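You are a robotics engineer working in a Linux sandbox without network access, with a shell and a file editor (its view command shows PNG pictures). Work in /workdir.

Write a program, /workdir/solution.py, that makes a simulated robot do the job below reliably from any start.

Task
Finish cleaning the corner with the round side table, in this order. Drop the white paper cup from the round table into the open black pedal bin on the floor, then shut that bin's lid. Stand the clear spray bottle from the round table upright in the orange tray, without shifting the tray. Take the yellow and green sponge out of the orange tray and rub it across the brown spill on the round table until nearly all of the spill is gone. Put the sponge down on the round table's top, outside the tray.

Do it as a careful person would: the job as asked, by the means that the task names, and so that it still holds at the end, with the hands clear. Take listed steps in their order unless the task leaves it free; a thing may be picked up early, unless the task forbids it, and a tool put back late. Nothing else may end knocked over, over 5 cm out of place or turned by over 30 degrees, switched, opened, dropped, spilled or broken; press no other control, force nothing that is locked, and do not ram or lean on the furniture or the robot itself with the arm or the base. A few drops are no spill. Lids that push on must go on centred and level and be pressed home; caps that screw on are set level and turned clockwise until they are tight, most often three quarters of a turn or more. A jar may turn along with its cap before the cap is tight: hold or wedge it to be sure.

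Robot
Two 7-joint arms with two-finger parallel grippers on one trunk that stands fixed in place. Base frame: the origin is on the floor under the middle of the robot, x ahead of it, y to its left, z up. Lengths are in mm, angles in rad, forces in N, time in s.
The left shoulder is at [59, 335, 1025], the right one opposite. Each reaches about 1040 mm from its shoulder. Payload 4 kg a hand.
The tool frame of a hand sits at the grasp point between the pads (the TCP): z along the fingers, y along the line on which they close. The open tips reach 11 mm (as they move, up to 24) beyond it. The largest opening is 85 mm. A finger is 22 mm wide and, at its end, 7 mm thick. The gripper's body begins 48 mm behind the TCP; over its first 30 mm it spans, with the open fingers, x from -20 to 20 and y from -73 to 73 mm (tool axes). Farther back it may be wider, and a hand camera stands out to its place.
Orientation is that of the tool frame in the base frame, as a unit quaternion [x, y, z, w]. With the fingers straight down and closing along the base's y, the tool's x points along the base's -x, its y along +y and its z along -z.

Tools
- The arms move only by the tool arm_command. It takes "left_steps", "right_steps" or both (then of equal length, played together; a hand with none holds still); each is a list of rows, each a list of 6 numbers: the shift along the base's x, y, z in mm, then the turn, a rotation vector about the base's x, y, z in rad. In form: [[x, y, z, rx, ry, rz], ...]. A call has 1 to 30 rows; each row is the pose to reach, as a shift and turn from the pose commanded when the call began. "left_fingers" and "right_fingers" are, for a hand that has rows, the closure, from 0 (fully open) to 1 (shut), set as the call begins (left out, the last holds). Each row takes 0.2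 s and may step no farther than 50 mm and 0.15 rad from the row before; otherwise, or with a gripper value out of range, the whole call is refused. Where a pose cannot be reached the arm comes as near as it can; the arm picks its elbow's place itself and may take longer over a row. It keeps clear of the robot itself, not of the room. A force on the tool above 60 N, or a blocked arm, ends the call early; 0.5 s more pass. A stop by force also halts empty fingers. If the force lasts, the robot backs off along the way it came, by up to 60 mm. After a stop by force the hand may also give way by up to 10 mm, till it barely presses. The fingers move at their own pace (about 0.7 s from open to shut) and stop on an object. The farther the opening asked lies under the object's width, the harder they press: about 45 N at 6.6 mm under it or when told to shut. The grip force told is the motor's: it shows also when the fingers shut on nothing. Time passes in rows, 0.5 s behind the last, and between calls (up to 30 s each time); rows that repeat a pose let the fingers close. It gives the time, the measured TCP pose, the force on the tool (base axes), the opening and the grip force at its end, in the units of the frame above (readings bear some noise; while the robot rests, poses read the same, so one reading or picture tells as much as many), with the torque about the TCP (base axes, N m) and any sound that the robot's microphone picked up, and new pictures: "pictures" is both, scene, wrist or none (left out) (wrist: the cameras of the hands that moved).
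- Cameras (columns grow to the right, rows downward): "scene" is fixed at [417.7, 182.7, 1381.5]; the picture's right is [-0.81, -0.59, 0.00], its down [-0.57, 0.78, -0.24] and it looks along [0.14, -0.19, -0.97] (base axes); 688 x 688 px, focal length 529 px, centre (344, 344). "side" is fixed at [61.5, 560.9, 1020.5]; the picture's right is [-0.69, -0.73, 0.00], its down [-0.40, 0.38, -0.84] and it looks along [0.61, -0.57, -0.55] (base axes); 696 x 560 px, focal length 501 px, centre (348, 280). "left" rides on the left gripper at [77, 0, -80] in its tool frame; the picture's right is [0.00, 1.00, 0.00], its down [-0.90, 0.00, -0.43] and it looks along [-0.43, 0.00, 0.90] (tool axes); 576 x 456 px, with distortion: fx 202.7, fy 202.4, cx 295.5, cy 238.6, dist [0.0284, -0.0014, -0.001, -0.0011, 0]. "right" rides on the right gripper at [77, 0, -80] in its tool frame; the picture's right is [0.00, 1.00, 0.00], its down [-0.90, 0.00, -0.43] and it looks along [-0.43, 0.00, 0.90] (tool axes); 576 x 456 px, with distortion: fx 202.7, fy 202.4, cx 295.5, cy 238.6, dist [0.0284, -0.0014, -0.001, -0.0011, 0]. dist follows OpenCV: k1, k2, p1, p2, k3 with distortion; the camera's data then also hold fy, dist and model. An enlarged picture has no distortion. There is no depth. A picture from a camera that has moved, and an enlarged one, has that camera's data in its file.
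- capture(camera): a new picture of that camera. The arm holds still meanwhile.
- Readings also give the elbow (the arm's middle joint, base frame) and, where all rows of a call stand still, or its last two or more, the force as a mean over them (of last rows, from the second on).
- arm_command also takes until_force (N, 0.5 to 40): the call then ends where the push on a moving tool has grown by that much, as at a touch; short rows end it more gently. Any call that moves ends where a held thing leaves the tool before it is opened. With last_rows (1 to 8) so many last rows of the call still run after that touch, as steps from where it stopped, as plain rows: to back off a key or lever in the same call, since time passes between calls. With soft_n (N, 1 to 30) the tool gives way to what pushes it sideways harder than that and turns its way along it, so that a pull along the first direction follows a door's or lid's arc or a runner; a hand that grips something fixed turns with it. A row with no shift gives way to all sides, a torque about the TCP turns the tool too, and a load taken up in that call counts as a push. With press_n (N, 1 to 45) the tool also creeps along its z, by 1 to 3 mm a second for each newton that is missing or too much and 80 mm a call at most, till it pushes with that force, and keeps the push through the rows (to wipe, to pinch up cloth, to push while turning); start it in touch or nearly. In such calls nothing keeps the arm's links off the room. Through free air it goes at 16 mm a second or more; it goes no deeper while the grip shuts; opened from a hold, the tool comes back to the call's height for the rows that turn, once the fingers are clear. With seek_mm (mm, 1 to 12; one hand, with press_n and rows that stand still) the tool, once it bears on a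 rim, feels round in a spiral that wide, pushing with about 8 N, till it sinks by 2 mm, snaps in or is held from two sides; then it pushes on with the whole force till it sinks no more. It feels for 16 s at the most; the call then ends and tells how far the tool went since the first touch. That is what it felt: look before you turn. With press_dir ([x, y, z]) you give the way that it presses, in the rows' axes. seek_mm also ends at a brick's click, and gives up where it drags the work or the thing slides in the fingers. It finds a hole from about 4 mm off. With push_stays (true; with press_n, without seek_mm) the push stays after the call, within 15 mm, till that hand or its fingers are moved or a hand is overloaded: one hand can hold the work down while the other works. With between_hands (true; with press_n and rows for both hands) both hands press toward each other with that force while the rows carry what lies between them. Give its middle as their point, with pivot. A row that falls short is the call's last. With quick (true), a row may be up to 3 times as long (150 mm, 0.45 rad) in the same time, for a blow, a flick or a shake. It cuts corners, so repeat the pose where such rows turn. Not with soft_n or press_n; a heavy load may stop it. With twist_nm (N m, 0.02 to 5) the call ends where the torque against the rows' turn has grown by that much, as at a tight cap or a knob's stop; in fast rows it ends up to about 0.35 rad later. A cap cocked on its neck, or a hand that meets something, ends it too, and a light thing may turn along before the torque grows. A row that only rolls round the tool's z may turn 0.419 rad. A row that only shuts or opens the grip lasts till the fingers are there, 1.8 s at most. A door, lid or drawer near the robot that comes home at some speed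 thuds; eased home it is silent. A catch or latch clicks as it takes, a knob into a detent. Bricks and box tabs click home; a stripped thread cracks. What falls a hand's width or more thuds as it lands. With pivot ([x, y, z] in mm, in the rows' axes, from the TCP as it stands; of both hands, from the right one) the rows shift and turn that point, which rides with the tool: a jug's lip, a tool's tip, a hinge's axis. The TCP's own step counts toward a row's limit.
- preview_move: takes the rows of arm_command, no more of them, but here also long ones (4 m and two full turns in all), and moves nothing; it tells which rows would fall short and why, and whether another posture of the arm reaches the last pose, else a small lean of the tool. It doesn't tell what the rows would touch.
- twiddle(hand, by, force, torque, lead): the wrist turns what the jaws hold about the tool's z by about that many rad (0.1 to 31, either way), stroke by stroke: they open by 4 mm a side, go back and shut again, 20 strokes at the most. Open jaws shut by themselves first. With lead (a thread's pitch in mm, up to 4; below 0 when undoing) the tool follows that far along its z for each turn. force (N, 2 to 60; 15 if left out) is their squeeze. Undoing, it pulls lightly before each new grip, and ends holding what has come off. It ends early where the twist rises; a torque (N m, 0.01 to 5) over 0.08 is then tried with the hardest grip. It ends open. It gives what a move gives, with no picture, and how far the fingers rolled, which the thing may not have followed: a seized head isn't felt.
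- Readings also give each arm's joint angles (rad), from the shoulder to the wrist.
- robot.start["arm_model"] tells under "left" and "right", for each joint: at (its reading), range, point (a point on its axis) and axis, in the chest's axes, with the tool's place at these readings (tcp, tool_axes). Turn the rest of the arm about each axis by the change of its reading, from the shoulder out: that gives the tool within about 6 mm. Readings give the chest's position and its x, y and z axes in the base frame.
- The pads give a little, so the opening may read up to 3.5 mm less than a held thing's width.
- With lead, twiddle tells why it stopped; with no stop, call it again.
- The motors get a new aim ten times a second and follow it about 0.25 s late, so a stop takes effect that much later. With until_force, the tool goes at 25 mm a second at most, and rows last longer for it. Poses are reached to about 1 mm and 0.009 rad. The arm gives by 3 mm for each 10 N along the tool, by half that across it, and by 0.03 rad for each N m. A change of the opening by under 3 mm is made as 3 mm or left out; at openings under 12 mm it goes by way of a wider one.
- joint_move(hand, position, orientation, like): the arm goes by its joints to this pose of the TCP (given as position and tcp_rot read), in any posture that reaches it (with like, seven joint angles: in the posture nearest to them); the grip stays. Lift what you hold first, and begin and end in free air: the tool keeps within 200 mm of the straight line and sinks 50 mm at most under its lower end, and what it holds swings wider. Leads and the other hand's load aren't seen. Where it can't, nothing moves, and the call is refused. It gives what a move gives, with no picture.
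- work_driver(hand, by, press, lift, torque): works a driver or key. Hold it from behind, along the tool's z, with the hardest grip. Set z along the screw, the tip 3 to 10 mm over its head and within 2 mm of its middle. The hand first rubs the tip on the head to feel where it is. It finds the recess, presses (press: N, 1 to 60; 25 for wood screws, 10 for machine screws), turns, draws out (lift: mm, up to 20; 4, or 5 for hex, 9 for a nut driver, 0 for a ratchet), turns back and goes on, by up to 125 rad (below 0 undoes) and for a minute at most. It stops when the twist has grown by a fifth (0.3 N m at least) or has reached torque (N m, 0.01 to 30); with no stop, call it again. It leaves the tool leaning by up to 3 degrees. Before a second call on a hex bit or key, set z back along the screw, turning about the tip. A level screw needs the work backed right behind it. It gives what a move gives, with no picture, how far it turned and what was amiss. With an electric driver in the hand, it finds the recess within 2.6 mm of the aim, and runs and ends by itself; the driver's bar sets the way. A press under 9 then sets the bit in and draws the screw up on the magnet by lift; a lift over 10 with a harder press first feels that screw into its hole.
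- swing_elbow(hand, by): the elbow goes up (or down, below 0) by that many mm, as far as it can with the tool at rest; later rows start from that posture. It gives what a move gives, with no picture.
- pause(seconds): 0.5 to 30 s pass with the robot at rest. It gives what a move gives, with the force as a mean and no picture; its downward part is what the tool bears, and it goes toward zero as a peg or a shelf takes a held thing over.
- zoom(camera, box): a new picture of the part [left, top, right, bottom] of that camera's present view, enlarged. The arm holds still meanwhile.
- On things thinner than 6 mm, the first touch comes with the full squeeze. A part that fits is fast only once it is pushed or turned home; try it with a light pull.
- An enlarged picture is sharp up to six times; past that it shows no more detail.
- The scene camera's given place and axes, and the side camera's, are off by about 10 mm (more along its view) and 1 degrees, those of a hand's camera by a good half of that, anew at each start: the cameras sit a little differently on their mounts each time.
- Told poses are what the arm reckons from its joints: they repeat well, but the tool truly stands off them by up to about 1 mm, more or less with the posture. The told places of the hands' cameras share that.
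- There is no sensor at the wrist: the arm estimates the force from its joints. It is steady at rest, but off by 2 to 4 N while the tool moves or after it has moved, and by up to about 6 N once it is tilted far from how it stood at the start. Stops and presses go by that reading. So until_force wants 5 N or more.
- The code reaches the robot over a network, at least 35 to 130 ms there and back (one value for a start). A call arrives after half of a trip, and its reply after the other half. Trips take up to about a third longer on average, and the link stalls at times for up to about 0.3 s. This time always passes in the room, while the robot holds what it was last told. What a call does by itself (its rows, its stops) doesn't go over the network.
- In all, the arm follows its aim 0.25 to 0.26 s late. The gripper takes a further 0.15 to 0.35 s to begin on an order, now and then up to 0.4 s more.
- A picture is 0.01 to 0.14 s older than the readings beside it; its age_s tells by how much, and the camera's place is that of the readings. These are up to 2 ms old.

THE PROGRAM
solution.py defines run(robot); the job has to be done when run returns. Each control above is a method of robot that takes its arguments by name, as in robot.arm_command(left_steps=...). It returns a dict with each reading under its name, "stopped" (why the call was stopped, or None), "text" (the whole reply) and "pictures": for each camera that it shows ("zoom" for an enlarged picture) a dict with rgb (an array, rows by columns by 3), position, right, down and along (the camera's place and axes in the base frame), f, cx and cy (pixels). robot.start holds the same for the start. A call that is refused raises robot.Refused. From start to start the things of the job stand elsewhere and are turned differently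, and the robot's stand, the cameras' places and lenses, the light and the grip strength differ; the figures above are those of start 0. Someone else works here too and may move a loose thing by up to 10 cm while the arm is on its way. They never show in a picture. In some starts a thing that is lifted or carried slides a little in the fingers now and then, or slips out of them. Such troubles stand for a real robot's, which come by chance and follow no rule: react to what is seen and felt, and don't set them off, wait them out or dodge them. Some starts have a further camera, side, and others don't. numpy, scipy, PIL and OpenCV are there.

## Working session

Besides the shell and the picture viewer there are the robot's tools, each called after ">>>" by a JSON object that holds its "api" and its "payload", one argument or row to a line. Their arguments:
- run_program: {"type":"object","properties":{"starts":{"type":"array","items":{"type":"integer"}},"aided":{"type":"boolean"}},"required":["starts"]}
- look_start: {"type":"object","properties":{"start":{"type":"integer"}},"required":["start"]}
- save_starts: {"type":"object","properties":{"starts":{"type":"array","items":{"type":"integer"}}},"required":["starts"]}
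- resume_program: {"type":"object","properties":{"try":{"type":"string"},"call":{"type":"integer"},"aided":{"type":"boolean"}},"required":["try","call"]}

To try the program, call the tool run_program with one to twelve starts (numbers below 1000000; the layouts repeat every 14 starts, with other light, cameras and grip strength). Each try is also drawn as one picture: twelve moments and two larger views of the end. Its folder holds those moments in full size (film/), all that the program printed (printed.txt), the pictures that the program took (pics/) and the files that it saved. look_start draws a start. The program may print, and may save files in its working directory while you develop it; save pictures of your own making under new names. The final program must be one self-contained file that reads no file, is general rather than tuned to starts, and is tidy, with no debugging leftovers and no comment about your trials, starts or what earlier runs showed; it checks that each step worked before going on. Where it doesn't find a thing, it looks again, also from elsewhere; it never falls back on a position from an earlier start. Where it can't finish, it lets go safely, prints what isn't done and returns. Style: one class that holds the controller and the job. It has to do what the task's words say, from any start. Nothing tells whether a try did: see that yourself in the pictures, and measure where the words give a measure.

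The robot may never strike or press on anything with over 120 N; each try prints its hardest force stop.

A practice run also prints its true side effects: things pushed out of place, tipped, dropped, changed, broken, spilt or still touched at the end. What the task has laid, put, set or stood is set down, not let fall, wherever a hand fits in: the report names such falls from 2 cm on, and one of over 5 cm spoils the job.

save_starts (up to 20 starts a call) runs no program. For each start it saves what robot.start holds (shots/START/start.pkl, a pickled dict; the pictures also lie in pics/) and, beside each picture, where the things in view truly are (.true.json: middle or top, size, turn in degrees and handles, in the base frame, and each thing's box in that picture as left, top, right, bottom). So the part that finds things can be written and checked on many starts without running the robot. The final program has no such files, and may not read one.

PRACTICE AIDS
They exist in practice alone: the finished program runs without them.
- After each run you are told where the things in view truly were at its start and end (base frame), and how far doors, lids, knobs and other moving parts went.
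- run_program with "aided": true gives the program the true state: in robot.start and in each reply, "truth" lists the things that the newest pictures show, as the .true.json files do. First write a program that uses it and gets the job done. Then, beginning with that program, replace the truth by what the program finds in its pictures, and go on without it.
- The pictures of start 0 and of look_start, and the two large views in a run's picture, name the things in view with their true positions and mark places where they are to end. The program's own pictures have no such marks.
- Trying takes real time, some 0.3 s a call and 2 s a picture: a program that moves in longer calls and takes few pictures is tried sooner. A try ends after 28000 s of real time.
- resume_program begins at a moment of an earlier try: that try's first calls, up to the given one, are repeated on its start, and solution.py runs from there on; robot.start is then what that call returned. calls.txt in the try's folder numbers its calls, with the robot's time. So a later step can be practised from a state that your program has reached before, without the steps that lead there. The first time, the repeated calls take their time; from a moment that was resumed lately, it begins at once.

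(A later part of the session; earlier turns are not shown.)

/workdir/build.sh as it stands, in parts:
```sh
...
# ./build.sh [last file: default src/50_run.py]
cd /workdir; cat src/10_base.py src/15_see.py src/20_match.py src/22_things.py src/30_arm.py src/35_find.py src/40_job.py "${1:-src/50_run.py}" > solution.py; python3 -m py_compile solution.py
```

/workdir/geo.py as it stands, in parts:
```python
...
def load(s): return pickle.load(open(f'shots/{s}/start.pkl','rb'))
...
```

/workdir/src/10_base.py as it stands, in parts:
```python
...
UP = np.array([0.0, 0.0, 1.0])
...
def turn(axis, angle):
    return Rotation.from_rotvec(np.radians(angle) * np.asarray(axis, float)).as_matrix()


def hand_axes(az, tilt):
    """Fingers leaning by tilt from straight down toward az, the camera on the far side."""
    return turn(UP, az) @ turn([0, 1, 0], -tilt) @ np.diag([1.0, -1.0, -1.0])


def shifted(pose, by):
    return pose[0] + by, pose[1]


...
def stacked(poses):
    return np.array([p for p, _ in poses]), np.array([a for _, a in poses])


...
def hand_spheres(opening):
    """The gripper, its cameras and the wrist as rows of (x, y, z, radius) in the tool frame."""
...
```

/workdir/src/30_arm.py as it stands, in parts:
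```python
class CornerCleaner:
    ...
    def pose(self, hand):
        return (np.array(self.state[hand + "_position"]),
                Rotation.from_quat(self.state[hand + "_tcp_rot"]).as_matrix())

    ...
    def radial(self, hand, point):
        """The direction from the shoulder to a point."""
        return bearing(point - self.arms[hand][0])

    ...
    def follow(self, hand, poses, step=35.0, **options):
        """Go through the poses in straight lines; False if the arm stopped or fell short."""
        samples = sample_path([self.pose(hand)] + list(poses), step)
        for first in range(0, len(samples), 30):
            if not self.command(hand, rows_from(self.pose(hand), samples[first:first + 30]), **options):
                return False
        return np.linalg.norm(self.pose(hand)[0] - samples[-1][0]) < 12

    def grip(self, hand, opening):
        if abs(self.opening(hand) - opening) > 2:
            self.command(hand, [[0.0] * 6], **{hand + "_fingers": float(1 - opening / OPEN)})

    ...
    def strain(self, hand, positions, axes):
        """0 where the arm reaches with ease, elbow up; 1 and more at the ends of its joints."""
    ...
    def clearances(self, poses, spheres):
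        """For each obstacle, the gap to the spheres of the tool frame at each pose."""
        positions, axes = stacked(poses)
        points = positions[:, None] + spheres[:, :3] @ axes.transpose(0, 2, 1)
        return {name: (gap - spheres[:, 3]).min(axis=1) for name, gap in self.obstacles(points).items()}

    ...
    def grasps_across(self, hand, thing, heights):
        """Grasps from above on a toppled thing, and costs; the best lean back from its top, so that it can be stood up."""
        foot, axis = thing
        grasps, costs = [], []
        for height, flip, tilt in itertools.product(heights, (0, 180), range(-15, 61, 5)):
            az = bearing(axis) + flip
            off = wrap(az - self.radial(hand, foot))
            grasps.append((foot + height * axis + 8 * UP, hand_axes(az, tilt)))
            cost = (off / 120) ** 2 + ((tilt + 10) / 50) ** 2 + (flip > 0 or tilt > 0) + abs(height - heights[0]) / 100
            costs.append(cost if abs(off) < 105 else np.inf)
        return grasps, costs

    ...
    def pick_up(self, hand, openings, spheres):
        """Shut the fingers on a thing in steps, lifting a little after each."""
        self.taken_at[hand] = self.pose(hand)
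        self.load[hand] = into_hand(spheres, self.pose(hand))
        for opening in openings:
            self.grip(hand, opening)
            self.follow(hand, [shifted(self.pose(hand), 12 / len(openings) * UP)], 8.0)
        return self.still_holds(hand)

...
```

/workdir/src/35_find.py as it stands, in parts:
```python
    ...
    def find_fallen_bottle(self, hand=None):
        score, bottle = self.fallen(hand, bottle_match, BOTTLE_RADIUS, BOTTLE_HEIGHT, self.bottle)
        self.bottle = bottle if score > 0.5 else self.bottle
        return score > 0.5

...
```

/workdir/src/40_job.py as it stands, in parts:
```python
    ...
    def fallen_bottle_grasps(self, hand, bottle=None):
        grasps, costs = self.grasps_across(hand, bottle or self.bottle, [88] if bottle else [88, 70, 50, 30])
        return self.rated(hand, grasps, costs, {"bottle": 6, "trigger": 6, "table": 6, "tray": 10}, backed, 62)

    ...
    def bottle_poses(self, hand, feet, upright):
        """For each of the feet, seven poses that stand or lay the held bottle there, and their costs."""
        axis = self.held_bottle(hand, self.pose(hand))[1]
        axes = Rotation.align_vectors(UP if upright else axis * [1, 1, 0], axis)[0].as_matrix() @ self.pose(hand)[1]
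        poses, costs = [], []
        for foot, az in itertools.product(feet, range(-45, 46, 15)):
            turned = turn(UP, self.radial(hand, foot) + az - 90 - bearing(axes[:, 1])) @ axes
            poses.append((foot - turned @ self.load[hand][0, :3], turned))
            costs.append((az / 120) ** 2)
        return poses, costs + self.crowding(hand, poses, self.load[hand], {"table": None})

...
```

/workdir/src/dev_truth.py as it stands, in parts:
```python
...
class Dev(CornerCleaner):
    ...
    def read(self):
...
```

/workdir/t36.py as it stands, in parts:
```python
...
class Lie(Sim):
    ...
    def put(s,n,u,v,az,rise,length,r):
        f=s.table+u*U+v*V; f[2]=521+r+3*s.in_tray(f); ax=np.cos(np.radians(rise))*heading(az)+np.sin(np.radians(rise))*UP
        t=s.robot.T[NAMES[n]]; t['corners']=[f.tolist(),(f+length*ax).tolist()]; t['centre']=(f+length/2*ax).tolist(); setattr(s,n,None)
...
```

```bash
cd /workdir && python3 - <<'E'
def sub(p,old,new,n=1):
    s=open(p).read(); assert s.count(old)==n,(p,old,s.count(old)); open(p,'w').write(s.replace(old,new))
p='src/40_job.py'
sub(p,'For each of the feet, seven poses that stand','For each of the feet, several poses that stand')
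sub(p,'''itertools.product(feet, range(-45, 46, 15)):
            turned = turn(UP, self.radial(hand, foot) + az - 90''','''itertools.product(feet, range(-45, 46, 15) if upright else range(-90, 91, 15)):
            turned = turn(UP, self.radial(hand, foot) + az - 90''')
sub(p,'[88, 70, 50, 30]','[88, 102, 70, 50, 30, 12]')
sub('src/30_arm.py','''        for opening in openings:
            self.grip(hand, opening)
            self.follow(hand, [shifted(self.pose(hand), 12 / len(openings) * UP)], 8.0)
''','''        lift = 12 + max(-self.clearances([self.pose(hand)], self.load[hand])["tray"][0], 0)
        for opening in openings:
            self.grip(hand, opening)
            self.follow(hand, [shifted(self.pose(hand), lift / len(openings) * UP)], 8.0)
''')
E
timeout 560 python3 t36.py 4 5 6 7
```

```text
4 (-64, 6, 13, 8) 1 {'rtake(-48, 31)az13t35': 1, 'loadgraze:tray-16': 1, 'rtake(-81, -142)az-29t-0': 1} 3
4 (-71, -137, -36, 0) X {'rtake(-59, -135)az-36t-0': 2, 'rtake(-59, -135)az-36t0': 2} 4
4 (-30, -138, -23, 0) X {'rtake(-19, -134)az-23t20': 4} 4
4 (-61, -16, 28, 0) 1 {'rtake(-52, 13)az28t30': 1, 'loadgraze:tray-13': 1, 'loadgraze:tray-5': 1, 'rtake(-81, -142)az-29t-0': 1} 3
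4 (-90, -179, 40, 13) 0 {'rtake(-86, -131)az40t0': 1, 'loadgraze:tray-16': 1} 1
4 (-6, -153, -13, 0) X {'rtake(4, -147)az-13t30': 4} 4
4 (-30, -92, -8, 0) X {} 3
4 (-63, 65, -3, 8) X {'rtake(-54, 73)az-3t50': 4, 'loadgraze:tray-28': 4} 4
4 (30, -90, 170, 0) 1 {'rtake(-42, -141)az-10t10': 1, 'rtake(-142, -166)az96t-10': 1} 3
4 (-30, -200, 100, 0) 0 {'rtake(-102, -150)az100t-10': 1} 1
5 (-64, 6, 13, 8) 1 {'rtake(-48, 31)az13t10': 1, 'loadgraze:tray-16': 1, 'rtake(-81, -143)az-30t0': 1} 3
5 (-71, -137, -36, 0) X {'rtake(-59, -135)az-36t0': 4} 4
5 (-30, -138, -23, 0) X {'rtake(-19, -134)az-23t20': 4} 4
5 (-61, -16, 28, 0) X {'rtake(-58, -5)az28t0': 4, 'loadgraze:tray-13': 4} 4
5 (-90, -179, 40, 13) 0 {'rtake(-83, -94)az40t-10': 1, 'loadgraze:tray-16': 1} 1
5 (-6, -153, -13, 0) X {'rtake(4, -147)az-13t30': 4} 4
5 (-30, -92, -8, 0) X {} 3
5 (-63, 65, -3, 8) 1 {'rtake(-41, 84)az-3t20': 1, 'loadgraze:tray-28': 1, 'rtake(-81, -143)az-30t0': 1} 3
5 (30, -90, 170, 0) 1 {'rtake(-42, -141)az-10t10': 1, 'rtake(-142, -129)az96t-10': 1} 3
5 (-30, -200, 100, 0) 0 {'rtake(-102, -150)az100t-10': 1} 1
6 (-64, 6, 13, 8) 1 {'rtake(-48, 31)az13t15': 1, 'loadgraze:tray-16': 1, 'rtake(-84, -132)az-22t0': 1} 3
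6 (-71, -137, -36, 0) X {'rtake(-59, -135)az-36t0': 4} 4
6 (-30, -138, -23, 0) X {'rtake(-19, -134)az-23t20': 4} 4
6 (-61, -16, 28, 0) 1 {'rtake(-41, 51)az28t20': 1, 'loadgraze:tray-13': 1, 'loadgraze:tray-5': 1, 'rtake(-85, -132)az-22t0': 1} 3
6 (-90, -179, 40, 13) 0 {'rtake(-83, -94)az40t-10': 1, 'loadgraze:tray-16': 1} 1
6 (-6, -153, -13, 0) X {'rtake(4, -147)az-13t30': 4} 4
6 (-30, -92, -8, 0) X {} 3
6 (-63, 65, -3, 8) 1 {'rtake(-41, 84)az-3t25': 1, 'loadgraze:tray-28': 1, 'rtake(-85, -132)az-22t0': 1} 3
6 (30, -90, 170, 0) 1 {'rtake(-42, -141)az-10t10': 1, 'rtake(-128, -152)az101t-10': 1} 3
6 (-30, -200, 100, 0) 0 {'rtake(-102, -150)az100t-10': 1} 1
7 (-64, 6, 13, 8) 1 {'rtake(-48, 31)az13t15': 1, 'loadgraze:tray-16': 1, 'rtake(-79, -149)az-34t0': 1} 3
7 (-71, -137, -36, 0) X {'rtake(-59, -135)az-36t0': 4} 4
7 (-30, -138, -23, 0) X {'rtake(-19, -134)az-23t20': 4} 4
7 (-61, -16, 28, 0) 1 {'rtake(-41, 50)az28t20': 1, 'loadgraze:tray-13': 1, 'loadgraze:tray-5': 1, 'rtake(-79, -150)az-34t0': 1} 3
7 (-90, -179, 40, 13) 0 {'rtake(-83, -94)az40t-10': 1, 'loadgraze:tray-16': 1} 1
7 (-6, -153, -13, 0) X {'rtake(4, -147)az-13t30': 4} 4
7 (-30, -92, -8, 0) X {} 3
7 (-63, 65, -3, 8) 1 {'rtake(-41, 84)az-3t25': 1, 'loadgraze:tray-28': 1, 'rtake(-79, -150)az-34t0': 1} 3
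7 (30, -90, 170, 0) X {'rtake(-42, -141)az-10t10': 1, 'rtake(-57, -138)az-13t5': 3} 7
7 (-30, -200, 100, 0) 0 {'rtake(-102, -150)az100t-10': 1} 1
```

```bash
cd /workdir && python3 - <<'E'
def sub(p,old,new,n=1):
    s=open(p).read(); assert s.count(old)==n,(p,old,s.count(old)); open(p,'w').write(s.replace(old,new))
p='src/40_job.py'
sub(p,'[88, 102, 70, 50, 30, 12]','[88, 102, 70, 50, 30]')
sub('src/30_arm.py','(flip > 0 or tilt > 0) + abs(height - heights[0]) / 100','((height - heights[0]) / 40) ** 2 + (tilt > 0) + flip / 90')
E
timeout 560 python3 t36.py 4 5 7 | cut -c1-170; cat > t37.py <<'E'
from t36 import *
c=Lie(0); c.cup=None; c.put('bottle',-30,-92,-8,0,145,21.5); c.find_fallen_bottle()
for h in (12,30,50,70,88,102):
  for t in (20,40):
    g=(c.bottle[0]+h*c.bottle[1]+8*UP,hand_axes(-8,t))
    print(h,t,{k:int(v[0]) for k,v in c.clearances([g],hand_spheres(62)).items() if v[0]<20},c.strain('right',*stacked([g])).round(1))
E
python3 t37.py
```

```text
4 (-64, 6, 13, 8) 1 {'rtake(-38, 48)az13t40': 1, 'loadgraze:tray-16': 1, 'rtake(-81, -142)az-29t-0': 1} 3
4 (-71, -137, -36, 0) 1 {'rtake(-2, -126)az-36t30': 1, 'rtake(-81, -141)az-29t0': 1} 3
4 (-30, -138, -23, 0) 1 {'rtake(35, -112)az-23t45': 1, 'rtake(-81, -142)az-29t0': 1} 3
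4 (-61, -16, 28, 0) 1 {'rtake(-46, 32)az28t35': 1, 'loadgraze:tray-13': 1, 'loadgraze:tray-5': 1, 'rtake(-81, -142)az-29t-0': 1} 3
4 (-90, -179, 40, 13) 0 {'rtake(-84, -111)az40t0': 1, 'loadgraze:tray-16': 1} 1
4 (-6, -153, -13, 0) 1 {'rtake(53, -116)az-13t55': 1, 'rtake(-81, -142)az-29t-0': 1} 3
4 (-30, -92, -8, 0) X {} 3
4 (-63, 65, -3, 8) X {} 3
4 (30, -90, 170, 0) 1 {'rtake(-54, -149)az-10t0': 1, 'rtake(-142, -165)az96t-10': 1} 3
4 (-30, -200, 100, 0) 0 {'rtake(-102, -150)az100t-10': 1} 1
5 (-64, 6, 13, 8) 1 {'rtake(-38, 48)az13t15': 1, 'loadgraze:tray-16': 1, 'rtake(-81, -143)az-30t0': 1} 3
5 (-71, -137, -36, 0) 1 {'rtake(-2, -126)az-36t30': 1, 'rtake(-81, -142)az-30t0': 1} 3
5 (-30, -138, -23, 0) 1 {'rtake(35, -112)az-23t45': 1, 'rtake(-80, -143)az-30t0': 1} 3
5 (-61, -16, 28, 0) 1 {'rtake(-41, 51)az28t15': 1, 'loadgraze:tray-13': 1, 'loadgraze:tray-5': 1, 'rtake(-81, -143)az-30t0': 1} 3
5 (-90, -179, 40, 13) 0 {'rtake(-83, -94)az40t-10': 1, 'loadgraze:tray-16': 1} 1
5 (-6, -153, -13, 0) 1 {'rtake(53, -116)az-13t55': 1, 'rtake(-81, -142)az-30t0': 1} 3
5 (-30, -92, -8, 0) X {} 3
5 (-63, 65, -3, 8) 1 {'rtake(-26, 98)az-3t25': 1, 'loadgraze:tray-28': 1, 'rtake(-81, -143)az-30t0': 1} 3
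5 (30, -90, 170, 0) 1 {'rtake(-54, -149)az-10t0': 1, 'rtake(-121, -144)az93t-10': 1} 3
5 (-30, -200, 100, 0) 0 {'rtake(-102, -150)az100t-10': 1} 1
7 (-64, 6, 13, 8) 1 {'rtake(-38, 48)az13t20': 1, 'loadgraze:tray-16': 1, 'rtake(-79, -149)az-34t0': 1} 3
7 (-71, -137, -36, 0) 1 {'rtake(-2, -126)az-36t30': 1, 'rtake(-79, -149)az-34t0': 1} 3
7 (-30, -138, -23, 0) 1 {'rtake(35, -112)az-23t45': 1, 'rtake(-79, -149)az-34t0': 1} 3
7 (-61, -16, 28, 0) 1 {'rtake(-41, 50)az28t20': 1, 'loadgraze:tray-13': 1, 'loadgraze:tray-5': 1, 'rtake(-79, -150)az-34t0': 1} 3
7 (-90, -179, 40, 13) 0 {'rtake(-83, -94)az40t-10': 1, 'loadgraze:tray-16': 1} 1
7 (-6, -153, -13, 0) 1 {'rtake(53, -116)az-13t55': 1, 'rtake(-79, -149)az-34t0': 1} 3
7 (-30, -92, -8, 0) X {} 3
7 (-63, 65, -3, 8) 1 {'rtake(-26, 98)az-3t30': 1, 'loadgraze:tray-28': 1, 'rtake(-79, -150)az-34t0': 1} 3
7 (30, -90, 170, 0) 1 {'rtake(-54, -149)az-10t0': 1, 'rtake(-135, -158)az89t-10': 1} 3
7 (-30, -200, 100, 0) 0 {'rtake(-102, -150)az100t-10': 1} 1
12 20 {'table': 11, 'tray': -3, 'bottle': 9} [0.]
12 40 {'table': 11, 'tray': -4, 'bottle': 9} [0.]
30 20 {'table': 11, 'tray': -14, 'desk': 11, 'bottle': 9} [0.]
30 40 {'table': 11, 'tray': -13, 'bottle': 9} [0.]
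50 20 {'table': 11, 'tray': -7, 'desk': 0, 'bottle': 9} [0.]
50 40 {'table': 11, 'tray': -10, 'bottle': 9} [0.]
70 20 {'table': 11, 'tray': -14, 'desk': -10, 'bottle': 9} [0.]
70 40 {'table': 11, 'tray': -14, 'desk': 19, 'bottle': 9} [0.]
88 20 {'table': 11, 'tray': -9, 'desk': -20, 'bottle': 9, 'trigger': 18} [0.]
88 40 {'table': 11, 'tray': -10, 'desk': 5, 'bottle': 9, 'trigger': 16} [0.]
102 20 {'table': 11, 'tray': -2, 'desk': -31, 'bottle': 9, 'trigger': 4} [0.]
102 40 {'table': 11, 'tray': -5, 'desk': -6, 'bottle': 9, 'trigger': 2} [0.]
```

```bash
cd /workdir && ls && ls src && wc -l src/*.py
```

```text
__pycache__
an.py
build.sh
data.py
exp_lib.py
geo.py
lg.sh
mock.py
mont.py
old
pics
runs
shots
sim.py
sim_ik.py
slid.py
solution.py
src
start0
summ.py
summ2.py
t1.py
t10.py
t11.py
t12.py
t13.py
t14.py
t15.py
t16.py
t17.py
t18.py
t19.py
t2.py
t20.py
t21.py
t22.py
t23.py
t24.py
t25.py
t26.py
t27.py
t28.py
t29.py
t3.py
t30.py
t31.py
t32.py
t33.py
t35.py
t36.py
t37.py
t4.py
t5.py
t6.py
t7.py
t8.py
t8b.py
t9.py
tcal.py
td2.py
tdet.py
treplay.py
v
10_base.py
15_see.py
20_match.py
22_things.py
30_arm.py
35_find.py
40_job.py
50_run.py
dev_both.py
dev_log.py
dev_resume.py
dev_slip.py
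dev_truth.py
exp_cup.py
exp_held.py
  153 src/10_base.py
  115 src/15_see.py
  117 src/20_match.py
   97 src/22_things.py
  344 src/30_arm.py
  254 src/35_find.py
  402 src/40_job.py
    4 src/50_run.py
   67 src/dev_both.py
   38 src/dev_log.py
   18 src/dev_resume.py
   25 src/dev_slip.py
   78 src/dev_truth.py
   18 src/exp_cup.py
   11 src/exp_held.py
 1741 total
```

```bash
cd /workdir && cat src/10_base.py src/15_see.py
```

```text
"""Clean the corner with the round side table: cup, bin lid, spray bottle, spill, sponge.

Lengths are in mm and angles in degrees; a pose is a pair (position, rotation matrix).
"""
import itertools

import cv2
import numpy as np
from scipy.optimize import least_squares
from scipy.spatial import KDTree
from scipy.spatial.transform import Rotation

UP = np.array([0.0, 0.0, 1.0])
OPEN, AJAR = 85.0, 36.0
REACH = (258.0, 716.0)          # shoulder to wrist, short of the ends of the elbow joint
REST_JOINTS = [-0.5, 0.5, -0.3, 2.2, 0.2, 0.4, 0.0]
MOUNT_ERRORS = {"scene": [10, 10, 15, 1, 1, 1], "left": [6, 6, 8, 0.6, 0.6, 0.6], "right": [6, 6, 8, 0.6, 0.6, 0.6]}

# Sizes of the things. Where they stand is always found in the pictures.
TABLE_HEIGHT, TABLE_RADIUS, INLAY_RADIUS, DESK_HEIGHT = 521.0, 279.0, 247.0, 760.0
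TRAY_HALF, TRAY_HEIGHT, TRAY_FLOOR = np.array([135.0, 114.0]), 45.0, 3.0
TRAY_SLICES = [(44.0, 1.6, 19.5), (36.0, 1.6, 19.5), (2.0, 23.0, 15.0)]      # height, inset, corner radius
CUP_RADIUS, CUP_HEIGHT = 32.5, 70.0
BOTTLE_RADIUS, BOTTLE_HEIGHT = 21.5, 185.0
SPONGE_HALF = np.array([45.0, 30.0, 16.0])
SPONGE_SLICES = [(16.0, 0.5, 7.0), (8.0, 0.0, 7.0)]
BIN_RADIUS, BIN_HEIGHT, HINGE_OUT = 128.0, 312.0, 139.0
LID_LENGTH, LID_THICKNESS = 269.0, 35.0


# ---------------------------------------------------------------- geometry

def heading(az):
    az = np.radians(az)
    return np.stack([np.cos(az), np.sin(az), np.zeros_like(az)], axis=-1)


def bearing(v):
    return float(np.degrees(np.arctan2(v[1], v[0])))


def wrap(angle, period=360.0):
    return (angle + period / 2) % period - period / 2


def turn(axis, angle):
    return Rotation.from_rotvec(np.radians(angle) * np.asarray(axis, float)).as_matrix()


def hand_axes(az, tilt):
    """Fingers leaning by tilt from straight down toward az, the camera on the far side."""
    return turn(UP, az) @ turn([0, 1, 0], -tilt) @ np.diag([1.0, -1.0, -1.0])


def shifted(pose, by):
    return pose[0] + by, pose[1]


def backed(pose, by):
    return pose[0] - by * pose[1][:, 2], pose[1]


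def stacked(poses):
    return np.array([p for p, _ in poses]), np.array([a for _, a in poses])


def pose_gap(first, second):
    """The distance and the angle between two poses."""
    angle = Rotation.from_matrix(first[1] @ second[1].T).magnitude()
    return np.linalg.norm(first[0] - second[0]), np.degrees(angle)


def sample_path(poses, step, angle_step=0.12):
    """Poses along the straight lines through the given ones, without the first."""
    out = []
    for (p, a), (q, b) in zip(poses, poses[1:]):
        spin = Rotation.from_matrix(b @ a.T).as_rotvec()
        count = int(max(np.linalg.norm(q - p) / step, np.linalg.norm(spin) / angle_step)) + 1
        t = np.arange(1, count + 1)[:, None] / count
        out += zip(p + t * (q - p), Rotation.from_rotvec(t * spin).as_matrix() @ a)
    return out


def rows_from(origin, poses):
    p, a = origin
    return [np.r_[q - p, Rotation.from_matrix(b @ a.T).as_rotvec()].tolist() for q, b in poses]


def corner_gap(*overhangs):
    """Signed distance to a block, from how far a point overhangs it along each axis."""
    outside = np.sqrt(sum(np.maximum(o, 0) ** 2 for o in overhangs))
    return outside + np.minimum(np.maximum.reduce(np.broadcast_arrays(*overhangs)), 0)


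def oblong_gap(points, centre, yaw, half, rounding=0.0):
    """Signed distance, seen from above, to a rectangle with rounded corners."""
    d = points[..., :2] - centre[:2]
    along, across = d @ heading(yaw)[:2], d @ heading(yaw + 90)[:2]
    return corner_gap(abs(along) - half[0] + rounding, abs(across) - half[1] + rounding) - rounding


def cylinder_gap(points, foot, axis, radius, low, high):
    d = points - foot
    h = d @ axis
    off = np.linalg.norm(d - h[..., None] * axis, axis=-1)
    return corner_gap(off - radius, np.maximum(low - h, h - high))


def lid_frame(mouth, az, angle):
    """The bin's hinge, the direction from it along the lid, and the lid's outward normal."""
    out, a = heading(az), np.radians(angle)
    return mouth + HINGE_OUT * out, np.sin(a) * UP - np.cos(a) * out, np.cos(a) * UP + np.sin(a) * out


def finger_tip(opening):
    """How far the tips reach beyond the grasp point."""
    return 24.0 - 13.0 * (opening / OPEN) ** 2


def hand_spheres(opening):
    """The gripper, its cameras and the wrist as rows of (x, y, z, radius) in the tool frame."""
    tip, half = finger_tip(opening), opening / 2
    balls = [(0, 0, -66, 18), (80, 0, -96, 21), (52, 0, -113, 9), (-46, 0, -95, 19), (-46, 0, -109, 19)]
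    balls += [(62, y, -150, 24) for y in (-28, 0, 28)]
    balls += [(0, 0, z, 41) for z in range(-130, -311, -30)]
    for side in (-1, 1):
        balls.append((0, side * 21, -70, 19))
        for x in (-1, 1):
            balls += [(5 * x, side * (half + 6), tip - back, 6) for back in (6, 16, 26, 36)]
            knuckle, root = np.array([half + 19, tip - 52]), np.array([48 + 0.16 * opening, -84])
            for y, z in np.linspace(knuckle, root, 3):
                balls.append((7 * x, side * y, z, 12))
            balls.append((10 * x, side * (half / 2 + 8), tip / 2 - 56, 9))
    return np.array(balls, float)


def rod_spheres(foot, axis, sections):
    return np.array([np.r_[foot + h * axis, radius] for h, radius in sections])


def bottle_spheres(foot, axis):
    """The first sphere sits on the foot and so reaches under it, as the bottle may slide down in the fingers."""
    return rod_spheres(foot, axis, [(h, BOTTLE_RADIUS) for h in range(0, 101, 25)] + [(135, 30), (160, 32)])


def sponge_spheres(centre, yaw):
    corners = itertools.product((-33, -11, 11, 33), (-18, 0, 18), (-4, 4))
    return np.array([np.r_[centre + turn(UP, yaw) @ c, 12.0] for c in corners])


def into_hand(spheres, pose):
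    return np.c_[(spheres[:, :3] - pose[0]) @ pose[1], spheres[:, 3]]



# ---------------------------------------------------------------- pictures

def make_view(picture, camera):
    """A picture without lens distortion, with its pinhole model and a mask of its usable pixels."""
    rgb = np.asarray(picture["rgb"], np.uint8)
    free = np.ones(rgb.shape[:2], np.uint8)
    f, centre = picture["f"], np.array([picture["cx"], picture["cy"]]) - 0.5
    if "dist" in picture:
        lens, pinhole = (np.array([[f, 0, centre[0]], [0, fy, centre[1]], [0, 0, 1]]) for fy in (picture["fy"], f))
        rgb, free = (cv2.undistort(image, lens, np.array(picture["dist"]), None, pinhole) for image in (rgb, free))
    free = cv2.erode(free, np.ones((11, 11), np.uint8), borderValue=0)
    return {"camera": camera, "f": f, "centre": centre, "origin": np.array(picture["position"], float),
            "axes": np.array([picture["right"], picture["down"], picture["along"]], float).T,
            "rgb": cv2.GaussianBlur(rgb.astype(np.float32), (0, 0), 0.7), "free": free, "fields": {}}


def remounted(view, mount):
    """The view with its camera shifted (mm) and turned (degrees) along its own axes."""
    return dict(view, origin=view["origin"] + view["axes"] @ mount[:3], axes=view["axes"] @ turn(mount[3:], 1))


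def project(view, points):
    local = (points - view["origin"]) @ view["axes"]
    return view["centre"] + view["f"] * local[..., :2] / np.maximum(local[..., 2:], 1.0)


def on_level(view, pixels, z):
    """Where the rays through the pixels meet a level plane."""
    rays = np.c_[(pixels - view["centre"]) / view["f"], np.ones(len(pixels))] @ view["axes"].T
    return view["origin"] + rays * (z - view["origin"][2]) / np.minimum(rays[:, 2:], -1e-3)


def sample(image, pixels):
    """The image's values at an array of pixel positions; 0 outside of it."""
    flat = pixels.reshape(-1, 2).astype(np.float32)
    grid = np.pad(flat, ((0, -len(flat) % 512), (0, 0))).reshape(-1, 512, 2)
    values = cv2.remap(image.astype(np.float32, copy=False), grid, None, cv2.INTER_LINEAR)
    return values.reshape(-1, *image.shape[2:])[:len(flat)].reshape(pixels.shape[:-1] + image.shape[2:])


def blank_out(view, spheres):
    """Take what the spheres hide out of the view's usable pixels."""
    rows, columns = np.mgrid[0:view["free"].shape[0]:4, 0:view["free"].shape[1]:4]
    rays = np.dstack([(columns - view["centre"][0]) / view["f"], (rows - view["centre"][1]) / view["f"], np.ones(rows.shape)])
    rays /= np.linalg.norm(rays, axis=-1, keepdims=True)
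    local = (spheres[:, :3] - view["origin"]) @ view["axes"]
    grazing = np.sqrt(np.maximum((local ** 2).sum(axis=1) - spheres[:, 3] ** 2, 0))
    hidden = ((rays @ local.T > grazing) & (grazing > 0)).any(axis=-1).astype(np.uint8)
    hidden = cv2.resize(cv2.dilate(hidden, np.ones((3, 3), np.uint8)), view["free"].shape[::-1])
    view["free"] = view["free"] * (1 - hidden)


def without_specks(mask, size):
    return cv2.morphologyEx(mask.astype(np.uint8), cv2.MORPH_OPEN, np.ones((size, size), np.uint8)) > 0


def outline(view, mask):
    """Usable pixels on the border of the largest patch of a mask."""
    doubled = cv2.resize(without_specks(mask, 3).astype(np.uint8), None, fx=2, fy=2, interpolation=cv2.INTER_NEAREST)
    contours = cv2.findContours(doubled, cv2.RETR_EXTERNAL, cv2.CHAIN_APPROX_NONE)[0]
    if not contours:
        return np.zeros((0, 2))
    pixels = max(contours, key=cv2.contourArea)[:, 0] / 2 - 0.25
    pixels = pixels[::len(pixels) // 300 + 1]
    return pixels[sample(view["free"], pixels) > 0.9]


def tray_outline(view):
    red, green, blue = view["rgb"].transpose(2, 0, 1)
    glow = np.where(red > 1.6 * blue, red - 1.3 * green, 0)
    return outline(view, glow > max(0.45 * np.percentile(glow, 99.3), 18))


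def sponge_outline(view):
    red, green, blue = cv2.GaussianBlur(view["rgb"], (0, 0), 1.0).transpose(2, 0, 1)
    return outline(view, (green > 1.2 * red + 2) & (green > 1.1 * blue + 1) & (view["free"] > 0))


def block_misfit(view, pixels, centre, yaw, half, slices):
    """How far outside of a block's silhouette each pixel lies, in mm."""
    return np.min([oblong_gap(on_level(view, pixels, centre[2] + h), centre, yaw, half - inset, rounding)
                   for h, inset, rounding in slices], axis=0)


def fit_block(view, pixels, z, half, slices):
    """The (centre, yaw) of the block with this outline, or None if it is another shape or too little of it."""
    if len(pixels) < 40:
        return None
    points = on_level(view, pixels, z + slices[0][0])
    (x, y), _, angle = cv2.minAreaRect(points[:, :2].astype(np.float32))
    fits = [least_squares(lambda p: block_misfit(view, pixels, np.r_[p[:2], z], p[2], half, slices),
                          [x, y, yaw], loss="cauchy", f_scale=1.5) for yaw in (angle, angle + 90)]
    fit = min(fits, key=lambda fit: fit.cost)
    centre = np.r_[fit.x[:2], z]
    close = abs(fit.fun) < 3 + 1.5 * np.linalg.norm(centre - view["origin"]) / view["f"]
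    sectors = np.unique(np.arctan2(*(points[close] - centre).T[:2]) // (np.pi / 8))
    return (centre, wrap(fit.x[2], 180)) if len(sectors) >= 9 and close.mean() > 0.5 else None


def inlay_outline(view, table):
    """Pixels where the table's pale inlay meets its brown border."""
    radii = INLAY_RADIUS + np.arange(-28.0, 29.0)
    spokes = np.array([heading(az) for az in range(0, 360, 2)])
    pixels = project(view, table + spokes[:, None] * radii[:, None])
    rgb = sample(view["rgb"], pixels) + 8
    fall = np.log(rgb[:, :-4, 1:].sum(-1) / rgb[:, 4:, 1:].sum(-1))
    rows, at = np.arange(len(spokes)), np.clip(fall.argmax(axis=1) + 2, 6, len(radii) - 7)
    inner, outer = rgb[rows, at - 6], rgb[rows, at + 6]
    good = (outer[:, 0] / outer[:, 2] > 1.3 * inner[:, 0] / inner[:, 2]) & (inner[:, 0] < 1.25 * inner[:, 1])
    good &= (outer[:, 0] < 0.8 * inner[:, 0]) & (sample(view["free"], pixels[rows, at]) > 0.9)
    step = rgb[..., 1][rows[:, None], at[:, None] + np.arange(-5, 6)]
    middle = at - 5.5 + np.clip((step - step[:, -1:]) / np.maximum(step[:, :1] - step[:, -1:], 1), 0, 1).sum(axis=1)
    return project(view, table + spokes * (radii[0] + middle)[:, None])[good]
```

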